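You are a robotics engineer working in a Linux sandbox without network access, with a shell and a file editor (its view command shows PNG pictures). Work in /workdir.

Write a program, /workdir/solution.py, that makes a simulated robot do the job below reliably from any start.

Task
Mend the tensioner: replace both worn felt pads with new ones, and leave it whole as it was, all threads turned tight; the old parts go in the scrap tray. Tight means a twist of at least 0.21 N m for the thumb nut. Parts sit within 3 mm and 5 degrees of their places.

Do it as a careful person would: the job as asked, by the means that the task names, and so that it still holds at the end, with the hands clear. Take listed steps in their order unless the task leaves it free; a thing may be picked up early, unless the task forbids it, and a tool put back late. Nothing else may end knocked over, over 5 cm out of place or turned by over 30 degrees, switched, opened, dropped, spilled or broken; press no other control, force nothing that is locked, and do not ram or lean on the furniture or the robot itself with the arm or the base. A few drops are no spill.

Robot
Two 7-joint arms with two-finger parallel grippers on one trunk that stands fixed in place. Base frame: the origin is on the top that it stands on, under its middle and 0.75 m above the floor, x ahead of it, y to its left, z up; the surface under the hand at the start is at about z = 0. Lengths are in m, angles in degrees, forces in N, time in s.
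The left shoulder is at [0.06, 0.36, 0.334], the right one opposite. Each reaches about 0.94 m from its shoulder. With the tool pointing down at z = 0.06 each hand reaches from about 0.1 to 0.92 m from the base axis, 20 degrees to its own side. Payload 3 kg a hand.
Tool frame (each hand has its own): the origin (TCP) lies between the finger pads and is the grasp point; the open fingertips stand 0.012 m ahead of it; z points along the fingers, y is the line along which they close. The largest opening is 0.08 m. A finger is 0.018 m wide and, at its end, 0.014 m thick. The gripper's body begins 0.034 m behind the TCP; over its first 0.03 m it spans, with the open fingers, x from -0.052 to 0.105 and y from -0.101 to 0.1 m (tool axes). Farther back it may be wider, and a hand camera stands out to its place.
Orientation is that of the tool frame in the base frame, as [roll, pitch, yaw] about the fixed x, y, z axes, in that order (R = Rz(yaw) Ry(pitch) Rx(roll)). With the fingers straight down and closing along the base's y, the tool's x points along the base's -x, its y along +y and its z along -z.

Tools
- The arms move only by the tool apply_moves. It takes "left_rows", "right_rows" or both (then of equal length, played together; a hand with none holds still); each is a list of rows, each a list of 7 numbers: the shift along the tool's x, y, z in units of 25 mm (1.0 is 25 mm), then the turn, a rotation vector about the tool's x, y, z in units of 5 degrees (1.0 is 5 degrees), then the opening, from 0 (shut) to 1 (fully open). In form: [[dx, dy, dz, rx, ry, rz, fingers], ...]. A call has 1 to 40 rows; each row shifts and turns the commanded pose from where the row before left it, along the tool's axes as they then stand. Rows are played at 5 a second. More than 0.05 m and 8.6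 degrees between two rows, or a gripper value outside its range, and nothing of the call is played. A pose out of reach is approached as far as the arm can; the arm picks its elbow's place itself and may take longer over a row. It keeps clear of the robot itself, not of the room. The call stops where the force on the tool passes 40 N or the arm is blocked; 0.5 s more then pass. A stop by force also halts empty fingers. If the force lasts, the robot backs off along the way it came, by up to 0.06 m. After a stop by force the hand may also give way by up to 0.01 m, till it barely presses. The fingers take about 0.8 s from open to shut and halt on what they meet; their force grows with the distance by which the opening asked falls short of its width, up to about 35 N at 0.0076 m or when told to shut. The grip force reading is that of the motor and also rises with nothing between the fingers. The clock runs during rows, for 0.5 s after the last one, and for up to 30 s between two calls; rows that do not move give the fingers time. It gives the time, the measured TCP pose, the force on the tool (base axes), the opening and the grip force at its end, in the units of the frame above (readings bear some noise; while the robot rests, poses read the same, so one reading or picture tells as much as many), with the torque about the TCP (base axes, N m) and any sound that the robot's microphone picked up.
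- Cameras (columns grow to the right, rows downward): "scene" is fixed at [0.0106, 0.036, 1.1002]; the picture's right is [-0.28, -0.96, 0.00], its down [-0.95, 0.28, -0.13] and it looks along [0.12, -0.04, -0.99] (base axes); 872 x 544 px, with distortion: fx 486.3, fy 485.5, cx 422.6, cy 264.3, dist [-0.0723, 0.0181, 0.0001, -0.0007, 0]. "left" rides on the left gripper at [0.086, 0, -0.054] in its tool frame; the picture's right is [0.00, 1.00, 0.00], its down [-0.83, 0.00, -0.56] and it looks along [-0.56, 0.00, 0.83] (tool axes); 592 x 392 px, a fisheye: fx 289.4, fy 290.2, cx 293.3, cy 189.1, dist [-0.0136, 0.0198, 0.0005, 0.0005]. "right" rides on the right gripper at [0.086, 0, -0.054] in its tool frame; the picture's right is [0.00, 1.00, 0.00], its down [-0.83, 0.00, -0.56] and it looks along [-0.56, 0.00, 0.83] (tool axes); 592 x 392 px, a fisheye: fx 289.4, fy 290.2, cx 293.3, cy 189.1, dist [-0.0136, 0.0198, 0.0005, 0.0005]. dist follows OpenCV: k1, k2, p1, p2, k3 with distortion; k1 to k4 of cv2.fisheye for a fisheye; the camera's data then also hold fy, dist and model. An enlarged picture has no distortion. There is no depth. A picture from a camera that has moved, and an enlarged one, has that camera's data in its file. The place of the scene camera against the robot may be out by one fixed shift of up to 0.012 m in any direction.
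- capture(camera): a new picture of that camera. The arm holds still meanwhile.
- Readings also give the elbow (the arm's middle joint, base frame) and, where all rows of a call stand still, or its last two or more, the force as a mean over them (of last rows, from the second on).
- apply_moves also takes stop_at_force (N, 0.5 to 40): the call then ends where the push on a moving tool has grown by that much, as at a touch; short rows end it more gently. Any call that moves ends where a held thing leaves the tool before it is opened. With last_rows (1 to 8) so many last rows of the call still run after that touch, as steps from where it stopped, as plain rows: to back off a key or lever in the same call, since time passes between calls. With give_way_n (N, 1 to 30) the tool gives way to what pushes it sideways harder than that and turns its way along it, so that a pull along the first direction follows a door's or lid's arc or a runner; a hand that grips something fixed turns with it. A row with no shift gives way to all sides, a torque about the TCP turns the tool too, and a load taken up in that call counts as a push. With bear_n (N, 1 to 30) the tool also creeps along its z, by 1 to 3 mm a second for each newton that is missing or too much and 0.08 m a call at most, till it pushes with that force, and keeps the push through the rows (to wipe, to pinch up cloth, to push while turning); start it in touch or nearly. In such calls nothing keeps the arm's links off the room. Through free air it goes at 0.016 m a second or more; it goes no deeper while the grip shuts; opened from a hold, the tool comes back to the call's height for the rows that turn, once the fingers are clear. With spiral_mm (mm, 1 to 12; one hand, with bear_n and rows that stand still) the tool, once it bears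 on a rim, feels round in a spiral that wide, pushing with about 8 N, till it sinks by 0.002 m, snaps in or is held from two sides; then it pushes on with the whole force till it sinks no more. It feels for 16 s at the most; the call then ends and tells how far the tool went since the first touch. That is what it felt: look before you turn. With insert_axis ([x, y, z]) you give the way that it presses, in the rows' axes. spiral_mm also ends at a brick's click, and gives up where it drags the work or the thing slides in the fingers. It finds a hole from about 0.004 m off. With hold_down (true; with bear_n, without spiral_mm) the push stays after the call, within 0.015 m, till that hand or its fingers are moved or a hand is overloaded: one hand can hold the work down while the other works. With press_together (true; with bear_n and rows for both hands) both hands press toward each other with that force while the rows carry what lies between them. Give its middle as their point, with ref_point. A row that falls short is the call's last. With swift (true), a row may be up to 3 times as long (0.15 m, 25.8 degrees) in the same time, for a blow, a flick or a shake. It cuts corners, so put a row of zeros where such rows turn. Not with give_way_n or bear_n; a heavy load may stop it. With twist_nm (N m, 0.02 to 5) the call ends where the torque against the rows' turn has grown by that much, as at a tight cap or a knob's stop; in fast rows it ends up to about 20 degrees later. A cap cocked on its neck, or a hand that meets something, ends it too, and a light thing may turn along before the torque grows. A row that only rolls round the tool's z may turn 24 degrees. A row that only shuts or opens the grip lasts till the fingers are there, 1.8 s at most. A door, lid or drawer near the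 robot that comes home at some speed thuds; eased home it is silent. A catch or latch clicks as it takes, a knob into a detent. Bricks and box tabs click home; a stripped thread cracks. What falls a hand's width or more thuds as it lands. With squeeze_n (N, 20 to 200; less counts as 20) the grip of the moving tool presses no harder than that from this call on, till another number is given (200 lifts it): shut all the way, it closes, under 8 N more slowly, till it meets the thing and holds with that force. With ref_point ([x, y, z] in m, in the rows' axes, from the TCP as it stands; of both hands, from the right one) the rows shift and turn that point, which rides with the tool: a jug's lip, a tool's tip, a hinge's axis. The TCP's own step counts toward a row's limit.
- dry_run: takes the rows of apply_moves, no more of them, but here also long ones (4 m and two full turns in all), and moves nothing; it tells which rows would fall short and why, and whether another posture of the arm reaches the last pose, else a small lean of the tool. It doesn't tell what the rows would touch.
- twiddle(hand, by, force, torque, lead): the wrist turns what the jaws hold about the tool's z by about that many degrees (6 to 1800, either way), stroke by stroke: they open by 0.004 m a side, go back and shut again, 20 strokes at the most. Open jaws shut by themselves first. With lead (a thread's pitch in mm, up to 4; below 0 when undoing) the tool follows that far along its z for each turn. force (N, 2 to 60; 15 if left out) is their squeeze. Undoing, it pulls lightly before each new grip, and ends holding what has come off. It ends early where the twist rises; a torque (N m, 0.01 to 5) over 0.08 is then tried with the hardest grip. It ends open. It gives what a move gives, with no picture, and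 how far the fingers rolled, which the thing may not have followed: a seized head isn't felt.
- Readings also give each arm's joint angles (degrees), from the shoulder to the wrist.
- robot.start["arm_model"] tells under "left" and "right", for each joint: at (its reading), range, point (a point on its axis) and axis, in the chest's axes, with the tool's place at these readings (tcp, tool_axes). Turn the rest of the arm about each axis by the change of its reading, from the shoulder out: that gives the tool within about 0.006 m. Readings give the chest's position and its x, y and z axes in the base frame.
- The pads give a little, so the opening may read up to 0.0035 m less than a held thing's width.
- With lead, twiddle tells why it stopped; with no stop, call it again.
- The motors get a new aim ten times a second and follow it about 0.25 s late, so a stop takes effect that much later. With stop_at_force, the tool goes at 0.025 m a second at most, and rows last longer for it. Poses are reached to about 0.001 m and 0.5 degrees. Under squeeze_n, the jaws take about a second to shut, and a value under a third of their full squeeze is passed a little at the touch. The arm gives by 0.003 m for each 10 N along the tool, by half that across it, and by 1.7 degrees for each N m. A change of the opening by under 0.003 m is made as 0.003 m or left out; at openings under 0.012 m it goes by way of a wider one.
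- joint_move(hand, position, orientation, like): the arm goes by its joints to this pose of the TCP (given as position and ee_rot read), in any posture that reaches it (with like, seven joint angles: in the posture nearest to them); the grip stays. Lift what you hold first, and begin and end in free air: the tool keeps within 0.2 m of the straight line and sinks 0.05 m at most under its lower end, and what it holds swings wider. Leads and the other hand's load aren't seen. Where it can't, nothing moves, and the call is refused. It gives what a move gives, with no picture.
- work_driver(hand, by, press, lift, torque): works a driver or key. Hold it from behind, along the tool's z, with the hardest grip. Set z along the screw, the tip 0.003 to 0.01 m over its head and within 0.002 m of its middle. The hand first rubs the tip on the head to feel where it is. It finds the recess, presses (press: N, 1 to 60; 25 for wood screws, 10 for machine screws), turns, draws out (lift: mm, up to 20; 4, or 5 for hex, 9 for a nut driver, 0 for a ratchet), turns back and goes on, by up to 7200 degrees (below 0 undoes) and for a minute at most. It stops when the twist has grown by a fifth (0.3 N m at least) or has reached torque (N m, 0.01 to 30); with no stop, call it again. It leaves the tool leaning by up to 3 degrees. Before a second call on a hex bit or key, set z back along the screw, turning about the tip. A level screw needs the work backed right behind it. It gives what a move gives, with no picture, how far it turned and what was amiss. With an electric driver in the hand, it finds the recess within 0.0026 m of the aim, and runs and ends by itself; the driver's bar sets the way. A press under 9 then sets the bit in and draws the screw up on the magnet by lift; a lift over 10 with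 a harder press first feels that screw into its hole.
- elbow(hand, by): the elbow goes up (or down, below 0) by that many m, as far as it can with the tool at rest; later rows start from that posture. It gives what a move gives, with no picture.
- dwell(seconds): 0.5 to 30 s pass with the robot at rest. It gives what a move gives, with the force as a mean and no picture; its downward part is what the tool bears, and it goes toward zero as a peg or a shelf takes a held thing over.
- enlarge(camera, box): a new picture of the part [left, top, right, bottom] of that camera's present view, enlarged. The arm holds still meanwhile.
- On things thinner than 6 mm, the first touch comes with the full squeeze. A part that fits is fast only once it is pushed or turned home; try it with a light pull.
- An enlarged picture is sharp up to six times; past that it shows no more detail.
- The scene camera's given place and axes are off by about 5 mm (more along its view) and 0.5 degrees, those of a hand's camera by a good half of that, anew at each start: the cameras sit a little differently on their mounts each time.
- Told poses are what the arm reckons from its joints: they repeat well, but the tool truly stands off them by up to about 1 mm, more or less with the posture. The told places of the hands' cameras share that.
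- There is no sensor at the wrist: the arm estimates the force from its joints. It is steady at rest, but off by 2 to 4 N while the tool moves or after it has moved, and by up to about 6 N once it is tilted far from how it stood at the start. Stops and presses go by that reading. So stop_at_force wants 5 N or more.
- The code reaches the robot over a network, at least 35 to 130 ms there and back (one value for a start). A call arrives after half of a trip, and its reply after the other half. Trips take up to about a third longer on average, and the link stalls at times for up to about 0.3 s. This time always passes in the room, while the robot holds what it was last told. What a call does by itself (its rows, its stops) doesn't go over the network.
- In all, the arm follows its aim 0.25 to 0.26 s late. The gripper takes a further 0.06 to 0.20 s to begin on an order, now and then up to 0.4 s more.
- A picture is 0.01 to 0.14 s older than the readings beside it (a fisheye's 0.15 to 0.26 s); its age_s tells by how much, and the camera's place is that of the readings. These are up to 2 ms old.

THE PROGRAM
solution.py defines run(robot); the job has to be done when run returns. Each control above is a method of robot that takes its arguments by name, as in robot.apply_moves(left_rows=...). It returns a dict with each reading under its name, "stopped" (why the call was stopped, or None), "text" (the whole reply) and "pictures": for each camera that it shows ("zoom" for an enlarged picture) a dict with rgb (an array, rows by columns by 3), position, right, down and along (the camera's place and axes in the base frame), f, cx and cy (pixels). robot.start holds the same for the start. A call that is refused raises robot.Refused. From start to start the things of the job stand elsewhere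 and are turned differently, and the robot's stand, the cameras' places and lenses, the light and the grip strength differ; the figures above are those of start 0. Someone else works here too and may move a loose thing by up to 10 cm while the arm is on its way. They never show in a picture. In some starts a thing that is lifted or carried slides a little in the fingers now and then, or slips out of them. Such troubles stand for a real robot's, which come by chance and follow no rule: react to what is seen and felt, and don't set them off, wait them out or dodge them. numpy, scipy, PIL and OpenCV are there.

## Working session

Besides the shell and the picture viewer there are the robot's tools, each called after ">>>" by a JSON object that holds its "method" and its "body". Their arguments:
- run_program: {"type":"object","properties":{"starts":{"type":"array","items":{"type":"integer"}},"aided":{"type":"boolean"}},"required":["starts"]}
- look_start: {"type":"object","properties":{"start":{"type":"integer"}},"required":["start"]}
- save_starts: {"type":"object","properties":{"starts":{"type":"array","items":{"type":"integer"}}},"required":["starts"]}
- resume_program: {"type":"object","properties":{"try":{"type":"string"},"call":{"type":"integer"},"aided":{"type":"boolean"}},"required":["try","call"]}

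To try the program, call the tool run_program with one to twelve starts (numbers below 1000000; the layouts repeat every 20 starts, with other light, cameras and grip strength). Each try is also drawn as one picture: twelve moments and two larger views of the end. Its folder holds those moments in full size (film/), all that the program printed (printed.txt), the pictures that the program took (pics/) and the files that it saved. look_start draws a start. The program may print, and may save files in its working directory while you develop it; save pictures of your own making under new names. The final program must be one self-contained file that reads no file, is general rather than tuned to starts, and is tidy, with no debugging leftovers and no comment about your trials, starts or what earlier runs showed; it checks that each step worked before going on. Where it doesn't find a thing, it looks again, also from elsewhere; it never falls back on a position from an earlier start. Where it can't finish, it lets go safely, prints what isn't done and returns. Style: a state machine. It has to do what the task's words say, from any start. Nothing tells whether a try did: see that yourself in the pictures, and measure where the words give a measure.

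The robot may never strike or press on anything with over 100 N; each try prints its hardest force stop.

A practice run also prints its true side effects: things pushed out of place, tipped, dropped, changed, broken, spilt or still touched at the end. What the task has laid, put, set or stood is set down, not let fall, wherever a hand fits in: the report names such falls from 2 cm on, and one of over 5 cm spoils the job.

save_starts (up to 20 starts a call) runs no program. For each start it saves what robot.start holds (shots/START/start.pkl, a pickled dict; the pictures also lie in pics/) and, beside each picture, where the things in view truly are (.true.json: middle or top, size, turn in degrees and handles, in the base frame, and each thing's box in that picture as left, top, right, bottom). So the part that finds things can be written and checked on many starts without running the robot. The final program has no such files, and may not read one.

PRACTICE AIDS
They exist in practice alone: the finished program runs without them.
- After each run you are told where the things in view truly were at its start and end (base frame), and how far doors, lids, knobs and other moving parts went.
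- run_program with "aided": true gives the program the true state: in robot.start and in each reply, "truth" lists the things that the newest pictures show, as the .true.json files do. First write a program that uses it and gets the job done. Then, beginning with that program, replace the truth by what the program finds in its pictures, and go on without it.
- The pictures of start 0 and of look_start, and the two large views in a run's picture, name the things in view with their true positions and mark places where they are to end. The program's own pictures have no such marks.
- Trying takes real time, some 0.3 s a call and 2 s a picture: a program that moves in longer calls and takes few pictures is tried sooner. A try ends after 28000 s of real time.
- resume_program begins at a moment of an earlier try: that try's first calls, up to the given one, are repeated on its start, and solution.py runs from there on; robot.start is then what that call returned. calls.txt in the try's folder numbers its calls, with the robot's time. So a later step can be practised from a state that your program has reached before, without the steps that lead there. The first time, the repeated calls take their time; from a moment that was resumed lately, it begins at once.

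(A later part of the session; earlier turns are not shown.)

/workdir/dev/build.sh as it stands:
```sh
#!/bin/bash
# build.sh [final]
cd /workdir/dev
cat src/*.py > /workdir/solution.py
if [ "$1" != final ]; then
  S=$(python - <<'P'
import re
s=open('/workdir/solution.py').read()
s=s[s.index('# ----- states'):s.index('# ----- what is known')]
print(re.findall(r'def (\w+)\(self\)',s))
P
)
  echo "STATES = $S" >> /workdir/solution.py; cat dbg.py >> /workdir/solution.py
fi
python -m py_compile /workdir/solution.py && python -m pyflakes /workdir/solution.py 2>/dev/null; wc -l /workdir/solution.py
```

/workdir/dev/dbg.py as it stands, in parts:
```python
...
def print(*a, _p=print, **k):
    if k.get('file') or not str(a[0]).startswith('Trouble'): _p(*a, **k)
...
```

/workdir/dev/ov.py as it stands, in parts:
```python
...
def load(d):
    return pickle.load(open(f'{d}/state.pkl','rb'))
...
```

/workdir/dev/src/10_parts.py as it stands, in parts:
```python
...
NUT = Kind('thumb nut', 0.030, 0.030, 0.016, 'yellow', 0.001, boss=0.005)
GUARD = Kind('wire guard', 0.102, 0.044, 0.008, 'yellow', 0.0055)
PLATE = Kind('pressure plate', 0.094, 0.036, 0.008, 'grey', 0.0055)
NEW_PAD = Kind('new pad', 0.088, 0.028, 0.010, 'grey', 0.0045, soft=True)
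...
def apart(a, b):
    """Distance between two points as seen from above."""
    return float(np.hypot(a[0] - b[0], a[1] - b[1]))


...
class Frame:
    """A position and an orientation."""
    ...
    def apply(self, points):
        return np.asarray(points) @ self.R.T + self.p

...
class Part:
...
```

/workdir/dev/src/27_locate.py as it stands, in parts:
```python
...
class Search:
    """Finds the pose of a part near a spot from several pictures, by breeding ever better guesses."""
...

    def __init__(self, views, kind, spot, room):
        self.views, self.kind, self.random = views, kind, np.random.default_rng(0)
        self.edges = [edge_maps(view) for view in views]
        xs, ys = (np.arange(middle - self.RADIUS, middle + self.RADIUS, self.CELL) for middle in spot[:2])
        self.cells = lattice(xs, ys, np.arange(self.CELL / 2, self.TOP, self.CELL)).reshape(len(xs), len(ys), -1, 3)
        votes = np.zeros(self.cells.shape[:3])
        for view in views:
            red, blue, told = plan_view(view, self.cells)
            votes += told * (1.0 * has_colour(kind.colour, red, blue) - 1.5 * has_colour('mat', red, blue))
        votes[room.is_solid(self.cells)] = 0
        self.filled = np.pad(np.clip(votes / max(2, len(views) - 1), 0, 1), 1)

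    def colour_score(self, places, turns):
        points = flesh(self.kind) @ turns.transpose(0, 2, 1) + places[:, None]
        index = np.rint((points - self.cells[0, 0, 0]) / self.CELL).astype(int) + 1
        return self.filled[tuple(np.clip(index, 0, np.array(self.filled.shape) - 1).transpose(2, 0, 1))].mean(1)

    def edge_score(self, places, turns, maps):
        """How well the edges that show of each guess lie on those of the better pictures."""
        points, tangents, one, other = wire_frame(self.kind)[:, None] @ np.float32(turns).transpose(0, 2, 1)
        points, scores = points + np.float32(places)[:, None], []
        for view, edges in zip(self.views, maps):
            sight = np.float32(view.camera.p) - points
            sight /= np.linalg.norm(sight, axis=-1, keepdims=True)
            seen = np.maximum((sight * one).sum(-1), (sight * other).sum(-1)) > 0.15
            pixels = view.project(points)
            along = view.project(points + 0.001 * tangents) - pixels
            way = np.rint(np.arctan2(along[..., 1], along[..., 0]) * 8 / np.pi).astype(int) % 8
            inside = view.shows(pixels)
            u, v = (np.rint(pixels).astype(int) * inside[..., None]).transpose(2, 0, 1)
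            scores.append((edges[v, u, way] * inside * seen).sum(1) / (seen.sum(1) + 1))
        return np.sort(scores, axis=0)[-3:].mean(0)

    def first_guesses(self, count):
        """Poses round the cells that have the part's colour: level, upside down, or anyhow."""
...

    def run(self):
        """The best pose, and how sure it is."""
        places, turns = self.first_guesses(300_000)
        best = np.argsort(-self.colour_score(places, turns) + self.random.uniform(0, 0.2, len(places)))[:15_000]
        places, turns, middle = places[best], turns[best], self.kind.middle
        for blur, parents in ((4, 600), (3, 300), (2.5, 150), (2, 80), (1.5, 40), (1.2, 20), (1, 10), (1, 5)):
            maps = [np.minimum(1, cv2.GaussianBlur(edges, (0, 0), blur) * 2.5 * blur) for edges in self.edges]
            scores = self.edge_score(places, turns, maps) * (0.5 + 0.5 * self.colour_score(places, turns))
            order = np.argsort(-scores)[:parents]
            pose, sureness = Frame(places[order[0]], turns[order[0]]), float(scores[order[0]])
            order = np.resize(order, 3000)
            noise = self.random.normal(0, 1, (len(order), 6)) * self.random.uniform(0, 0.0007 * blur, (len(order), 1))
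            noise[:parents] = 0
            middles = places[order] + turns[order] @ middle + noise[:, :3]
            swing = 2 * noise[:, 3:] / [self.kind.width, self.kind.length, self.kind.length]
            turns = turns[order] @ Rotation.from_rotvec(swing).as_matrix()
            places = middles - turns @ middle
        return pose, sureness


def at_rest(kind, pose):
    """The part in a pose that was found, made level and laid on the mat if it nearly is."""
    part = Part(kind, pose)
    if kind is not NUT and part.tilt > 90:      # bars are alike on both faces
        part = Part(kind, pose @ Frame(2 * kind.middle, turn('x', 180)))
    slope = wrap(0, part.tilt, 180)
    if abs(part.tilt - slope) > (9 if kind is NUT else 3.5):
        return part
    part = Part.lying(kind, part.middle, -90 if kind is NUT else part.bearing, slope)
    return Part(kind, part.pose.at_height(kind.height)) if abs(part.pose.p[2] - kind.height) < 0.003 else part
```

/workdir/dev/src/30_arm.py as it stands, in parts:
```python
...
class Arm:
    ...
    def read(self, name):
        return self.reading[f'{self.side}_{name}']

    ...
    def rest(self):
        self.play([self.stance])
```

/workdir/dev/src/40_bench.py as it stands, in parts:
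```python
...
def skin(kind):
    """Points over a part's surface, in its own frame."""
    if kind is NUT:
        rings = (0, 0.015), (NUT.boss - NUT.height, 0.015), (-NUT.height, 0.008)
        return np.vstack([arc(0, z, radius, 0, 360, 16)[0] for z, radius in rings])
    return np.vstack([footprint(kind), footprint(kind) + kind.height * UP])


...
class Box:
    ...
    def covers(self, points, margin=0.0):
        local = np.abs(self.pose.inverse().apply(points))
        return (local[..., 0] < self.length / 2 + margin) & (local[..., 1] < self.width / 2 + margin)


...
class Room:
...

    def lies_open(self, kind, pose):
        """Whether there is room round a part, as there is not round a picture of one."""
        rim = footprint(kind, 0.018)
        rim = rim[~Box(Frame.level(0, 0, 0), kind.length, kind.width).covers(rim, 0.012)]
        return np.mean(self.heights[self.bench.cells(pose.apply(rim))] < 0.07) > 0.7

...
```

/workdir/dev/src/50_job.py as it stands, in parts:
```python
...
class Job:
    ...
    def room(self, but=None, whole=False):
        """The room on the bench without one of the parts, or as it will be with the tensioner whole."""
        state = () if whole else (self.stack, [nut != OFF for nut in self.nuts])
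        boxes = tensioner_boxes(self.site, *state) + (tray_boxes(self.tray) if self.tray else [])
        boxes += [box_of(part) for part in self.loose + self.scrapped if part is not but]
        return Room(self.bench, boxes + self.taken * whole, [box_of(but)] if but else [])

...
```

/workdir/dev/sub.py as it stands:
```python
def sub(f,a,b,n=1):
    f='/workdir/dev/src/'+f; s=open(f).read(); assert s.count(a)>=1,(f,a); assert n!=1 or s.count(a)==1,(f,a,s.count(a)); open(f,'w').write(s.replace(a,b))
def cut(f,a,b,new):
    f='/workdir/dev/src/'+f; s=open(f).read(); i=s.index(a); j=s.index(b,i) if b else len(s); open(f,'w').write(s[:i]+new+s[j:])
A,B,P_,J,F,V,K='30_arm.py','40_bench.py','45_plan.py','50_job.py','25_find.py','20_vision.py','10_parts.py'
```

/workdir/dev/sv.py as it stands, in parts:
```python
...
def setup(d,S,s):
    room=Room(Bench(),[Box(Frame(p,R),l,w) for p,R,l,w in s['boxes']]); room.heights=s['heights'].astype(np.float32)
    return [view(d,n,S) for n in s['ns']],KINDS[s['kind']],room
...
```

```bash
cd /workdir/dev/src; sed -n 340,650p 50_job.py
```

```text
                self.set_aside()
        except (Trouble, self.robot.Refused):
            self.arm.play([self.arm.stance.at_height(0.012)], 0.004, stop_at_force=6)
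        self.arm.fingers(min(WIDE_OPEN, self.arm.read('opening') + 0.02))
        self.arm.play([self.arm.stance.at_height(HIGH)])
        print(f'Not finished. On the studs: {", ".join(kind.name for kind in self.stack) or "nothing"}; '
              f'thumb nuts: {" and ".join(self.nuts)}; worn pads in the tray: {len(self.scrap)} of 2.')

    # ----- what is known

    @property
    def wanted(self):
        """The kind of part to be brought next, if any."""
        if self.stack.count(WORN_PAD) + len(self.scrap) < 2:
            return WORN_PAD
        if self.stack == MENDED_STACK:
            return NUT if OFF in self.nuts else None
        return MENDED_STACK[len(self.stack)] if self.stack == MENDED_STACK[:len(self.stack)] else None

    @property
    def sought(self):
        """The loose part to be picked up next, if one is known."""
        fallen = [part for part in self.loose if not part.lies_on_mat]
        return next(iter(fallen + [part for part in self.loose if part.kind is self.wanted]), None)

    @property
    def scrapped(self):
        return [Part(WORN_PAD, self.tray @ pose) for pose in self.scrap]

    def seat(self, stack):
        """The pose of the top part of a stack."""
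        return self.site.at_height(PEDESTAL_TOP + sum(kind.height for kind in stack))

    def room(self, but=None, whole=False):
        """The room on the bench without one of the parts, or as it will be with the tensioner whole."""
        state = () if whole else (self.stack, [nut != OFF for nut in self.nuts])
        boxes = tensioner_boxes(self.site, *state) + (tray_boxes(self.tray) if self.tray else [])
        boxes += [box_of(part) for part in self.loose + self.scrapped if part is not but]
        return Room(self.bench, boxes + self.taken * whole, [box_of(but)] if but else [])

    def in_tray(self, pose):
        return bool(Box(self.tray, TRAY.length, TRAY.width).covers(pose.apply(skin(WORN_PAD))).all())

    def grips(self, kind):
        """Whether the fingers are shut on something about as wide as a part of this kind."""
        return (kind is not None and 0.6 * kind.width < self.arm.read('opening') < kind.width + 0.008
                and self.arm.read('finger_force') > 1.0)

    @property
    def slide(self):
        """How the held part is off a plain hold."""
        return plain_hold(self.held).inverse() @ self.hold

    def holds_level(self):
        return self.slide.angle < 32 and abs(self.slide.R[2, 1]) < 0.1

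    def holds_squarely(self):
        squeezed = self.held.soft and self.arm.stance.opening == 0
        return (abs(self.slide.p[0]) < 0.006 and abs(self.slide.p[2]) < 0.003 and not squeezed
                and Part(self.held, self.slide).tilt < 4)

    def stance_for(self, pose):
        """How the hand must stand for the part that it holds to have a pose."""
        tool = pose @ self.hold.inverse()
        return Stance.of(tool, self.arm.stance.opening, natural_heading(tool.p))

    def stance_on(self, pose, floor):
        """The same, at the height at which the part, or else the hand, comes down on a floor."""
        stance = self.stance_for(pose)
        lowest = [stance.frame.apply(points)[:, 2].min() - clearance for points, clearance in (
            (self.hold.apply(skin(self.held)), 0), (finger_points(self.held.width + 0.01), FINGER_CLEARANCE + 0.0002),
            (PALM, PALM_CLEARANCE + 0.0002))]
        return stance.raised(floor - min(lowest))

    # ----- looking

    def look(self):
        self.arm.rest()
        picture = self.robot.capture(camera='right')['pictures']['right']
        if self.mat is None:
            self.mat = mat_colour(View(picture, self.mount, (1, 1, 1)))
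        view = View(picture, self.mount, self.mat)
        if self.held is not PLATE:      # which mirrors the mat
            self.bench.add(view)
        return view

    def look_about(self, finds):
        """Look from one place after another until a picture shows what is sought."""
        for lookout in self.tour:
            way = self.route(self.room(), replace(lookout, opening=self.arm.stance.opening if self.held else WIDE_OPEN))
            if way:
                self.arm.move(*way)
                if finds(self.look()):
                    return
        self.tour, self.refuted = iter(LOOKOUTS), []
        raise Trouble('what is sought is nowhere in sight')

    def note(self, view, kind, least=0.5):
        """Remember what may be loose parts of a kind. Returns whether there were new ones."""
        count, room = len(self.loose), self.room()
        for guess in patches(view, kind, kind.height):
            known = any(apart(guess.p, part.pose.p) < 0.02 for part in self.loose + self.scrapped + self.refuted)
            if not known and apart(guess.p, self.site.p) > 0.035 and room.lies_open(kind, guess):
                pose = snap_level(view, kind, guess, 0.008)
                if support(view, kind, pose) > least:
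                    self.loose.append(Part(kind, pose))
        return len(self.loose) > count

    def note_tray(self, view):
        for tray in find(view, TRAY, TRAY.height, 0.55)[:1]:
            self.tray = tray.facing(self.tray.yaw if self.tray else -90)
            return True
        return False

    def sight(self, part):
        """Bring the pose of a part on the mat up to date. Returns whether it is still there."""
        view = self.look()
        pose = snap_level(view, part.kind, part.pose, 0.012)
        if not is_there(view, part.kind, pose):
            return False
        part.pose = pose
        return True

    def locate(self, part):
        """Look from all sides round the place where a part was. Returns it as it now lies, or None."""
        spot = part.middle
        for _ in range(2):
            views, room = [], self.room(but=part)
            headings = natural_heading(spot) + np.arange(-120, 121, 60)
            for heading in headings[::1 if self.arm.stance.heading < headings[2] else -1]:
                lookouts = (Stance(np.array([*spot[:2], z]) + 0.03 * direction(heading), heading)
                            for z in (0.15, 0.22, HIGH))
                if way := next(filter(None, (self.route(room, lookout) for lookout in lookouts)), None):
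                    self.arm.move(*way)
                    views.append(self.look())
            if len(views) < 2:
                raise Trouble('there is no room to look')
            pose, sureness = Search(views, part.kind, spot, self.room(but=part)).run()
            if sureness > SURE and apart(pose.p, spot) < 0.08:
                break
            if apart(pose.p, spot) < 0.03:
                break
            spot = pose.p
        return at_rest(part.kind, pose) if sureness > SURE else None

    def sits(self, view, part, uprights):
        """Whether a part is seen in its place on the studs."""
        pose = vote(view, part.kind, part.pose, (0.0015, 0.0015, 0, 0, 0, 1.5), uprights)
        pose = fit(view, part.kind, pose, (0.001, 0.001, 0.001, 0, 0, 1), uprights)
        return support(view, part.kind, pose, uprights) > 0.55

    def measure_hold(self):
        """See how the part sits in the fingers. Returns whether that could be told."""
        view, kind, tool = self.look(), self.held, self.arm.frame
        if not self.grips(kind):
            raise Trouble(f'the {kind.name} has left the fingers')
        if self.slide.angle > 45:
            return False
        if kind.soft:       # which is squeezed, and may stay a little askew
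            kind = replace(kind, width=min(self.arm.read('opening'), kind.width))
        pose = vote(view, kind, tool @ self.hold, (0.011, 0, 0.004, 0, 8, 6 * kind.soft))
        spin = 0 if kind is NUT else 2 if kind.soft else 0.3
        pose = fit(view, kind, pose, (0.002, 0.0004, 0.002, 0.3, 2, spin))
        if not is_there(view, kind, pose, least=0.6):
            return False
        self.hold = tool.inverse() @ pose
        return True

    # ----- doing

    def route(self, room, goal, below=()):
        """A free way in reach to a stance, from which the hand can go on to those below."""
        here = self.arm.stance
        load = (self.hold.apply(skin(self.held)), self.held.width + 0.01) if self.held else ()
        if not all(may_reach(stance) and room.takes(stance, *load) for stance in (*below[::-1], goal)):
            return None
        hub = Stance(self.site.at_height(TRAVEL).p, self.site.yaw)
        for check in (True, False):
            free = (way for way, low in ways(here, goal, hub) if low == check and all(
                may_reach(s, 160) and (not low or room.takes(s, *load)) for s in steps(here, way, 0.02, 10)))
            for way in islice(free, 2):
                if self.arm.reaches([*way, *below]):
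                    return way
        return None

    def plan(self, room, goals):
        """The first of these low stances that can be reached, and the way to its hover."""
        for goal in goals:
            way = self.route(room, hover_over(goal), (goal.raised(NEAR), goal))
            if way:
                return way, goal
        raise Trouble('there is no room for the hand')

    def go(self, goal):
        way = self.route(self.room(), goal)
        if way is None:
            raise Trouble('there is no free way')
        self.arm.move(*way)

    def rise(self):
        """Go up to the height for travel, by feel as long as the fingers are among things."""
        if not self.arm.feel(max(self.arm.stance.p[2], min(self.arm.stance.p[2] + 0.025, 0.105)), 15, 0.005):
            raise Trouble('the hand is caught')
        self.arm.move(self.arm.stance.at_height(max(TRAVEL, self.arm.stance.p[2])), shift=0.015)

    def shut(self, part):
        """Shut the fingers on a part. Returns whether they hold it.

        To pinch felt they start from close by, and again if they have overshot.
        """
        if not (part.kind.soft and part.is_level):
            self.arm.fingers(0.0)
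            return self.grips(part.kind)
        for gap in (0.003, 0.004, 0.0025, 0.005):
            self.arm.fingers(part.kind.width + gap)
            self.arm.fingers(pinch(part.kind))
            self.arm.rest()
            if 1.8 < self.arm.read('finger_force') < 7:
                break
        return self.grips(part.kind)

    def take(self, part, grasp):
        """Shut the fingers on a part and lift it, slowly as long as it may be on the studs."""
        kind, goal, self.astray = part.kind, grasp.stance(part), part
        self.arm.settle(goal.raised(NEAR))
        if not self.arm.feel(goal.p[2], 8) and self.arm.height > goal.p[2] + 0.003:
            raise Trouble(f'the fingers met something over the {kind.name}')
        if not self.shut(part):
            raise Trouble(f'the fingers did not shut on the {kind.name}')
        self.held, self.hold = kind, grasp.hold(part)
        self.tour, self.refuted = iter(LOOKOUTS), []
        self.bench.clear(box_of(part))
        on_studs = apart(goal.p, self.site.p) < 0.06
        if not self.arm.feel(max(goal.p[2] + 0.02, (STUD_TOP + 0.025) * on_studs), 15, 0.004):
            raise Trouble(f'the {kind.name} is caught')
        self.arm.move(replace(hover_over(goal), opening=self.arm.stance.opening), shift=0.02)
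        if not self.grips(kind):
            raise Trouble(f'the {kind.name} has left the fingers')

    def put_down(self, goal, leeway):
        kind = self.held
        self.arm.move(goal.raised(NEAR), shift=0.02)
        self.arm.feel(goal.p[2] - (0.0005 if kind.soft else 0.004))
        if self.arm.height > goal.p[2] + leeway:
            self.taken.append(box_of(Part(kind, self.arm.frame @ self.hold)))
            raise Trouble(f'something lies where the {kind.name} was to go')
        self.let_go()
        goal = replace(goal, opening=self.arm.stance.opening)
        self.arm.move(goal.raised(NEAR), hover_over(goal), shift=0.02)

    def let_go(self):
        """Open the fingers a little. What they held is astray until it has been seen again."""
        opening = self.arm.read('opening')
        if self.held is not None:
            self.astray, opening = Part(self.held, self.arm.frame @ self.hold), max(opening, self.held.width)
        self.held = self.hold = None
        self.arm.fingers(min(WIDE_OPEN, opening + 0.01))

    def nut_stance(self, stud, heading):
        z = NUT_TOP + NUT.grip_height + max(0, HALF_TURNS - self.half_turns[stud]) * LEAD
        return Stance(np.array([*studs(self.site)[stud][:2], z]), heading, opening=NUT.width + 0.01)

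    def reach_nut(self, stud, heading):
        goal = self.nut_stance(stud, heading)
        if np.linalg.norm(goal.p - self.arm.stance.p) > 0.008:
            self.go(goal.at_height(TRAVEL))
            self.arm.settle(goal.raised(0.025))
            if not self.arm.feel(goal.p[2], 8, 0.005):
                self.miss_nut(stud)

    def grip_nut(self, stud, heading):
        """Open, swing back to the start of a stroke, and shut on the nut."""
        here, start = self.arm.stance, self.nut_stance(stud, heading)
        self.arm.move(replace(here, opening=start.opening), replace(start, heading=here.heading), start, start,
                      replace(start, opening=0.0), swing=22.5)
        if abs(self.arm.read('opening') - NUT.width) > 0.004:
            self.miss_nut(stud)

    def miss_nut(self, stud):
        if self.half_turns[stud] < 3:       # so loose that it may have come off
            self.nuts[stud], self.astray = OFF, Part(NUT, Frame.level(*studs(self.site)[stud]))
        raise Trouble('the fingers did not get hold of a thumb nut')

    def turn_by_feel(self, end):
        """Turn a nut on in small steps. Returns the twist at which it came to bear, or 0.

        With a weak grip the fingers ride over the knurl, and so open a little, before the twist is ample.
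        The reading has an offset, so the twist is taken as its fall when the fingers open.
        """
        idle = np.median(self.idle_twist or [0.0])
        twists, narrowest = [], self.arm.read('opening')
        for stance in steps(self.arm.stance, [end], 0.01, 6):
            self.arm.move(stance)
            twists.append(self.arm.read('moment')[2])
            narrowest = min(narrowest, self.arm.read('opening'))
            rides, peak = self.arm.read('opening') > narrowest + 0.0004, max(twists[-4:])
            if peak - idle > (LEAST_TWIST if rides else AMPLE_TWIST):
                self.arm.fingers(NUT.width + 0.01)
                return peak - self.arm.read('moment')[2]
        return 0.0


def run(robot):
    Job(robot).run()
```

```bash
cd /workdir/dev; cat sv.py; echo -----; cat dbg.py; echo -----; cat juggle.py; echo ----; cat dr.sh sm.sh; ls ../runs | tail -8; nproc
```

```text
# sv.py out cell run:idx ...  overlays of searches (rerun with the present code if idx ends in r)
import sys,time; exec(open('/workdir/dev/ov.py').read().split("if __name__")[0])
def wdraw(v,kind,pose,s=5,pad=10):
    pts,tan,a,b=wire_frame(kind)[:4]; P=pose.apply(pts); sight=v.camera.p-P; sight/=np.linalg.norm(sight,axis=1,keepdims=True)
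    seen=np.maximum((sight*(a@pose.R.T)).sum(1),(sight*(b@pose.R.T)).sum(1))>.15; px=v.project(P[seen])
    im=cv2.resize(v.raw[:,:,::-1],None,fx=s,fy=s,interpolation=cv2.INTER_CUBIC).copy()
    for p in px: cv2.circle(im,tuple(((p+.5)*s-.5).round().astype(int).tolist()),1 if kind is NUT else 3,(255,0,0),-1)
    m=(px.min(0)+px.max(0))/2; h=np.ptp(px,axis=0).max()/2+pad; a=np.maximum((m-h)*s,0).astype(int); b=np.maximum(((m+h)*s).astype(int),a+5)
    o=im[a[1]:b[1],a[0]:b[0]]; return o if o.size else np.zeros((9,9,3),np.uint8)
def setup(d,S,s):
    room=Room(Bench(),[Box(Frame(p,R),l,w) for p,R,l,w in s['boxes']]); room.heights=s['heights'].astype(np.float32)
    return [view(d,n,S) for n in s['ns']],KINDS[s['kind']],room
if __name__=='__main__':
    ims=[]
    for a in sys.argv[3:]:
        r,i=a.split(':'); d='/workdir/runs/'+r; S=load(d); s=S['searches'][int(i.rstrip('r'))]; vs,kind,room=setup(d,S,s); pose,sure=Frame(s['p'],s['R']),s['sure']
        if i.endswith('r'): pose,sure=Search(vs,kind,s['spot'],room).run()
        o=[(wdraw(v,kind,pose),f'{r[-3:]} {n} {sure:.2f}') for v,n in zip(vs,s['ns'])]; ims+=o+[(np.zeros((9,9,3),np.uint8),'')]*(5-len(o))
    sheet(ims,sys.argv[1],5,int(sys.argv[2]))
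-----


# ======================= development only =======================
import os as _os, time as _time, pickle as _pickle, traceback as _tb
_LOG = open('log.txt', 'w')
def _log(*a): print(*a, file=_LOG, flush=True)
def _f(fr): return '(%s|%s)' % (' '.join('%.1f' % v for v in fr.p * 1000), ' '.join('%.1f' % v for v in Rotation.from_matrix(fr.R).as_euler('xyz', degrees=True)))
class _Proxy:
    def __init__(s, r): s.r = r; s.start = r.start; s.Refused = r.Refused; s.n = 0; s.t = 0; s.dry = 0; s.truth = None; s.pic = 0
    def __getattr__(s, name):
        def call(**kw):
            s.n += 1
            out = getattr(s.r, name)(**kw)
            if name == 'dry_run':
                s.dry += 1; m = out.get('right hand would fall short')
                if m: _log('   dry', s.n, m[m.index('('):][:90])
            elif name == 'capture':
                s.truth = out.get('truth'); s.pic = s.n
                if s.truth: _log('   truth', s.n, ' '.join('%s%s/%s/%s' % (t['name'].split()[0][:4], [round(v * 1000) for v in t.get('centre', t.get('top'))], t['yaw'], t.get('tilt', 0)) for t in s.truth if t['name'] not in ('leaflet', 'stock carton')).replace(', ', ','))
            else:
                s.t = out['t']
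                extra = [l for l in out['text'].split('\n') if not l.startswith(('left', 'right', 'chest', 't:', 'head', 'stopped', 'stops so'))]
                _log('   %d t%.1f' % (s.n, s.t), {k: (len(v) if k.endswith('rows') else v) for k, v in kw.items() if k in ('right_rows', 'stop_at_force', 'bear_n', 'twist_nm')}, [round(v * 1000, 1) for v in out['right_position']], out['right_ee_rot'], 'F', out['right_contact_force'], 'Mz', out['right_moment'][2], 'op', out['right_opening'], out['right_finger_force'], (out['stopped'] or '')[30:90], extra or '')
            return out
        return call
_P = None
_look = Job.look
def look(self):
    v = _look(self); v.n = _P.pic; v.tool = self.arm.frame
    return v
Job.look = look
_support = support
_SEEN = []
def support(view, kind, pose, uprights=()):
    s = _support(view, kind, pose, uprights)
    c = top_colours(view, kind, pose); r, _, b = np.median(c / c[:, 1:2], axis=0); g = c[:, 1]
    _log('  see', view.n, kind.name, _f(pose), 'sup %.2f r%.2f b%.2f g%.0f groove%.2f' % (s, r, b, np.median(g), g[6:15].min() / min(np.median(g[:6]), np.median(g[15:]))))
    _SEEN.append(dict(n=view.n, kind=kind.name, w=kind.width, p=pose.p, R=pose.R, up=list(uprights), s=s, state=_P.state, tool=(view.tool.p, view.tool.R), truth=_P.truth if view.n == _P.pic else None))
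    return s
_check = Job.measure_hold
def measure_hold(self):
    r = _check(self); _log('  hold', r, self.held.name, _f(plain_hold(self.held).inverse() @ self.hold)); return r
Job.measure_hold = measure_hold
_srun = Search.run
def _search_run(self):
    pose, sure = _srun(self); part = Part(self.kind, pose)
    _log('  SEARCH', self.kind.name, [v.n for v in self.views], 'sure %.2f' % sure, (pose.apply([0, 0, -self.kind.height / 2]) * 1000).round().tolist(), 'tilt %.0f bearing %.0f' % (part.tilt, part.bearing))
    _SEARCHES.append(dict(ns=[v.n for v in self.views], kind=self.kind.name, p=pose.p, R=pose.R, sure=sure, spot=self.cells[len(self.cells) // 2, len(self.cells) // 2, 0], boxes=[(b.pose.p, b.pose.R, b.length, b.width) for b in _ROOM[0].boxes], heights=_ROOM[0].heights.astype(np.float16), truth=_P.truth))
    return pose, sure
Search.run = _search_run
_SEARCHES, _ROOM = [], [None]
_sinit = Search.__init__
def _search_init(self, views, kind, spot, room):
    _ROOM[0] = room; _sinit(self, views, kind, spot, room)
Search.__init__ = _search_init
_take = Job.take
def take(self, part, grasp):
    _log('  take', part.kind.name, 'tilt %.0f' % part.tilt, grasp); return _take(self, part, grasp)
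Job.take = take
def print(*a, _p=print, **k):
    if k.get('file') or not str(a[0]).startswith('Trouble'): _p(*a, **k)
def _wrap_state(name):
    f = getattr(Job, name)
    def g(self):
        _P.state = name; c0 = _time.process_time()
        _log('STATE', name, 'call', _P.n, 't%.0f' % _P.t, 'held', self.held and self.held.name, [k.name.split()[0] for k in self.stack], self.nuts, self.half_turns, 'loose', [(p.kind.name, (p.pose.p[:2] * 1000).round().tolist()) for p in self.loose], 'dry', _P.dry, 'cpu%.0f' % c0)
        if name == 'decide':
            _pickle.dump({k: v for k, v in self.__dict__.items() if k in ('mount', 'mat')} | dict(searches=_SEARCHES, seen=_SEEN, heights=self.bench.heights), open('state.pkl', 'wb'))
        try: return f(self)
        except (Trouble, self.robot.Refused) as e:
            _log('TROUBLE', name, _P.n, str(e)[:200]); raise
    g.__name__ = name
    setattr(Job, name, g)
for _n in STATES: _wrap_state(_n)
def run(robot):
    global _P
    _P = _Proxy(robot); _P.state = ''
    job = _P.job = Job(_P)
    try: job.run()
    except Exception:
        _log(_tb.format_exc()); print(_tb.format_exc()[-400:])
    _pickle.dump(dict(mount=job.mount, mat=job.mat, searches=_SEARCHES, seen=_SEEN, heights=job.bench.heights), open('state.pkl', 'wb'))
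    _log('END t%.0f calls %d dry %d' % (_P.t, _P.n, _P.dry))
-----

# test mode: drop parts on purpose near the tensioner and let the program recover them
PATIENCE, MOST_STEPS = 40, 600
_decide = Job.decide
_DROPS = dict(DROPS)
def decide(self):
    if not hasattr(self, 'rng'): self.rng = np.random.default_rng(int(abs(self.robot.start['right_position'][0]) * 1e4) + SEED)
    todo = [k for k in (NUT, GUARD, PLATE, WORN_PAD, NEW_PAD) if _DROPS.get(k.name)]
    if self.held in todo and self.holds_squarely() and not getattr(self, 'falling', False):
        _DROPS[self.held.name] -= 1; kind = self.held
        far = self.rng.uniform(0.004, 0.062); side = self.rng.choice([-1, 1]) * 0.032 * (kind is NUT) + self.rng.normal(0, 0.008)
        p = self.site.at_height(TRAVEL).p + [-far, side, 0]
        self.rise(); self.go(Stance(p, -90 + self.rng.normal(0, 8), opening=self.arm.stance.opening))
        _log('DROP', kind.name, _P.n, 'far %.0f side %.0f' % (far * 1000, side * 1000)); self.falling = True
        op = self.arm.stance.opening; self.arm.fingers(kind.width + 0.02); self.arm.fingers(op)
        raise Trouble('test drop')
    if self.held is None and self.astray is None and all(p.lies_on_mat for p in self.loose):
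        self.falling = False
        if not todo and STOP: return None
        for part in self.loose:
            if part.kind in todo and part.kind is not NEW_PAD or part.kind is NEW_PAD and todo == [NEW_PAD]:
                self.force_kind = part.kind; return self.fetch
    self.force_kind = None
    return _decide(self)
decide.__name__ = 'decide'
Job.decide = decide
_wanted = Job.wanted.fget
Job.wanted = property(lambda self: getattr(self, 'force_kind', None) or _wanted(self))
----
#!/bin/bash
# dr.sh run_start [n] : drops, searches, takes, troubles
python - "$@" <<'P'
import sys,re
n=int(sys.argv[2]) if len(sys.argv)>2 else 40; skip=int(sys.argv[3]) if len(sys.argv)>3 else 0; last=''; out=[]
for l in open(f'/workdir/runs/{sys.argv[1]}/log.txt'):
    l=l.strip()
    if l.startswith('truth'): last=l
    if l.startswith('SEARCH'):
        k={'thumb':'thum','wire':'wire','pressure':'pres','new':'felt','worn':'worn'}[l.split()[1]]
        out.append('  '+re.sub(r'\.0|,','',l[7:])+' | '+' '.join(t[4:] for t in last.split() if t.startswith(k)))
    elif l.startswith('take'): out.append('  '+re.sub(r'\w+=','',l))
    elif l.startswith('TROUBLE') and 'test drop' not in l or l.startswith('DROP') or l.startswith('STATE shove'): out.append(re.sub(r'stopped in row \d+ \(right hand\): |; the comm.*','',l)[:100])
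print('\n'.join(out[skip:skip+n]))
P
#!/bin/bash
# sm.sh run  : one line a start + troubles
for d in /workdir/runs/$1_*; do echo "== $(basename $d) $(tail -1 $d/log.txt | cut -c1-80) | $(tail -1 $d/printed.txt | cut -c1-100)"; grep TROUBLE $d/log.txt | sed 's/stopped in row [0-9]* (right hand): //; s/; the commanded.*//; s/TROUBLE //' | cut -c1-90 | head -${2:-6}; done
024_start302
024_start303
024_start306
024_start317
025_start301
025_start302
025_start303
025_start306
2
```

```bash
cd /workdir/dev; cp -r src src_v2; cd src; python - <<'P'
exec(open('../sub.py').read())
L='27_locate.py'
# --- locator
cut(L,"    def __init__(self, views, kind, spot, room):","        self.edges = [",'''    def __init__(self, views, kind, spot, room):
        self.views, self.kind, self.room, self.random = views, kind, room, np.random.default_rng(0)
''')
sub(L,"    def edge_score(self",'''    def footing_score(self, places, turns, slack):
        """Less than 1 for guesses that float, and much less for those that sink into what is under them."""
        gaps = self.room.gaps_under(skin(self.kind) @ turns.transpose(0, 2, 1) + places[:, None]).min(1)
        return np.exp(-(np.minimum(0, gaps + slack) / 0.003) ** 2) * np.where(gaps > 0.001 + slack, 0.85, 1)

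    def edge_score(self''')
cut(L,"    def run(self):","def at_rest",'''    def run(self):
        """The best pose, and how sure it is. Guesses that lie face up, on edge and face down breed apart."""
        places, turns = self.first_guesses(300_000)
        best = np.argsort(-self.colour_score(places, turns) + self.random.uniform(0, 0.2, len(places)))[:15_000]
        places, turns, middle = places[best], turns[best], self.kind.middle
        for blur, parents in ((4, 200), (3, 100), (2.5, 50), (2, 30), (1.5, 15), (1.2, 8), (1, 4), (1, 2)):
            maps = [np.minimum(1, cv2.GaussianBlur(edges, (0, 0), blur) * 2.5 * blur) for edges in self.edges]
            scores = self.edge_score(places, turns, maps) * (0.5 + 0.5 * self.colour_score(places, turns))
            scores *= self.footing_score(places, turns, 0.0008 * blur)
            order = np.argsort(-scores)
            pose, sureness = Frame(places[order[0]], turns[order[0]]), float(scores[order[0]])
            faces = np.digitize(turns[order, 2, 2], (-0.7, 0.7))
            order = np.resize(np.concatenate([order[faces == face][:parents] for face in range(3)]), 3600)
            noise = self.random.normal(0, 1, (len(order), 6)) * self.random.uniform(0, 0.0007 * blur, (len(order), 1))
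            noise[:3 * parents] = 0
            middles = places[order] + turns[order] @ middle + noise[:, :3]
            swing = 2 * noise[:, 3:] / [self.kind.width, self.kind.length, self.kind.length]
            turns = turns[order] @ Rotation.from_rotvec(swing).as_matrix()
            places = middles - turns @ middle
        return pose, sureness


''')
sub(B,"    def lies_open(self",'''    def gaps_under(self, points):
        """How far points lie over the mat or the top of a box; below 0 if they are a little sunk into it."""
        gaps = points[..., 2]
        for box in self.boxes:
            over = points[..., 2] - box.pose.p[2]
            gaps = np.where(box.covers(points, -0.004) & (over > -0.01), np.minimum(gaps, over), gaps)
        return gaps

    def lies_open(self''')
P
cd ..; ./build.sh; cat > t_search.py <<'P'
import sys,time; exec(open('/workdir/dev/sv.py').read().split("if __name__=='__main__'")[0].replace("if __name__","if  __name__") if 0 else open('/workdir/dev/sv.py').read().rsplit("if __name__",1)[0])
import glob
KEY={'thumb nut':'thumb','wire guard':'wire','pressure plate':'pressure','new pad':'felt','worn pad':'worn'}
for r in sys.argv[1:]:
    r,*lim=r.split(':'); d='/workdir/runs/'+r; S=load(d); last=None
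    for i,s in enumerate(S['searches'][:int(lim[0]) if lim else 99]):
        if last is not None and np.linalg.norm(last-s['p'])<0.004: continue
        last=s['p']; vs,kind,room=setup(d,S,s); t=time.time(); pose,sure=Search(vs,kind,s['spot'],room).run(); part=Part(kind,pose); rest=at_rest(kind,pose)
        c=pose.apply([0,0,-kind.height/2]); tr=[t for t in s['truth'] or [] if t['name'].startswith(KEY[kind.name])]
        tr=min(tr,key=lambda t:np.linalg.norm(np.array(t.get('centre',t.get('top')))-c)) if tr else None
        print(r[-3:],i,kind.name[:5],'old %.2f t%.0f'%(s['sure'],Part(kind,Frame(s['p'],s['R'])).tilt),'new %.2f'%sure,(c*1000).round().astype(int),'t%.0f->%.0f'%(part.tilt,rest.tilt),'| true',tr and ((np.array(tr.get('centre',tr.get('top')))*1000).round().astype(int).tolist(),tr.get('tilt',0)),'%.0fs'%(time.time()-t))
P
python t_search.py 025_start301:6 025_start302:6 025_start303:8 025_start306:6 2>&1 | tail -30
```

```text
1850 /workdir/solution.py
301 0 thumb old 0.59 t176 new 0.57 [218  26   8] t178->180 | true ([218, 26, 8], 180) 6s
302 0 thumb old 0.60 t12 new 0.56 [168  49   8] t174->180 | true ([168, 48, 8], 180) 5s
302 2 thumb old 0.58 t19 new 0.48 [225 -48   9] t173->180 | true ([225, -48, 8], 180) 6s
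302 3 thumb old 0.55 t19 new 0.47 [285 -72   9] t173->180 | true None 6s
302 4 thumb old 0.57 t19 new 0.49 [223 -47   9] t173->180 | true ([223, -46, 8], 180) 6s
303 0 thumb old 0.27 t54 new 0.26 [287 -13  80] t133->133 | true ([287, 12, 72], 0) 6s
303 1 thumb old 0.27 t40 new 0.26 [290 -37  80] t130->130 | true ([287, 12, 72], 0) 6s
303 2 thumb old 0.65 t5 new 0.64 [224 -25   8] t5->0 | true ([225, -27, 8], 0) 7s
303 3 thumb old 0.63 t2 new 0.63 [230  20   8] t1->0 | true ([231, 20, 8], 0) 7s
303 4 thumb old 0.61 t177 new 0.60 [201 -47   8] t178->180 | true ([202, -48, 8], 180) 6s
303 5 thumb old 0.58 t89 new 0.58 [215 138  15] t90->90 | true ([215, 138, 15], 90) 6s
303 6 thumb old 0.64 t6 new 0.64 [181 123   8] t6->0 | true ([182, 122, 8], 0) 6s
303 7 thumb old 0.64 t176 new 0.62 [191 -87   8] t175->180 | true ([192, -87, 8], 180) 6s
306 0 thumb old 0.63 t8 new 0.62 [243  86   8] t2->0 | true ([243, 86, 8], 0) 6s
306 1 thumb old 0.71 t4 new 0.69 [209  66   8] t176->180 | true ([210, 66, 8], 180) 6s
306 2 thumb old 0.58 t175 new 0.58 [210  66   8] t176->180 | true ([210, 66, 8], 180) 7s
```

```bash
cd /workdir/dev; ./dr.sh 025_start303 8; python sv.py /tmp/a.png 230 025_start302:2r 025_start306:1r 025_start303:0r && echo ok
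```

```text
  take thumb nut tilt 0 Grasp(0, 0, 0, 0, 0, 0.016)
DROP thumb nut 83 far 36 side -33
  thumb nut [93 97 101 105 109] sure 0.27 [279 -21 73] tilt 54 bearing 179 | [287,12,72]/-90.0/0 [-1634,-1167,-735]/36.0/90
  thumb nut [113 117 121 125 129] sure 0.27 [290 -33 72] tilt 40 bearing -3 | [287,12,72]/-90.0/0 [-1634,-1167,-735]/36.0/90
TROUBLE search 129 the thumb nut is not near where it was
TROUBLE set_aside 172 the held thing left the tool
  thumb nut [180 184 188 192 196] sure 0.65 [224 -26 8] tilt 5 bearing -98 | [225,-27,8]/143.0/0 [-1634,-1167,-735]/36.0/90
  take thumb nut tilt 0 Grasp(0, 0, 0, 270, 0, 0.016)
ok
```

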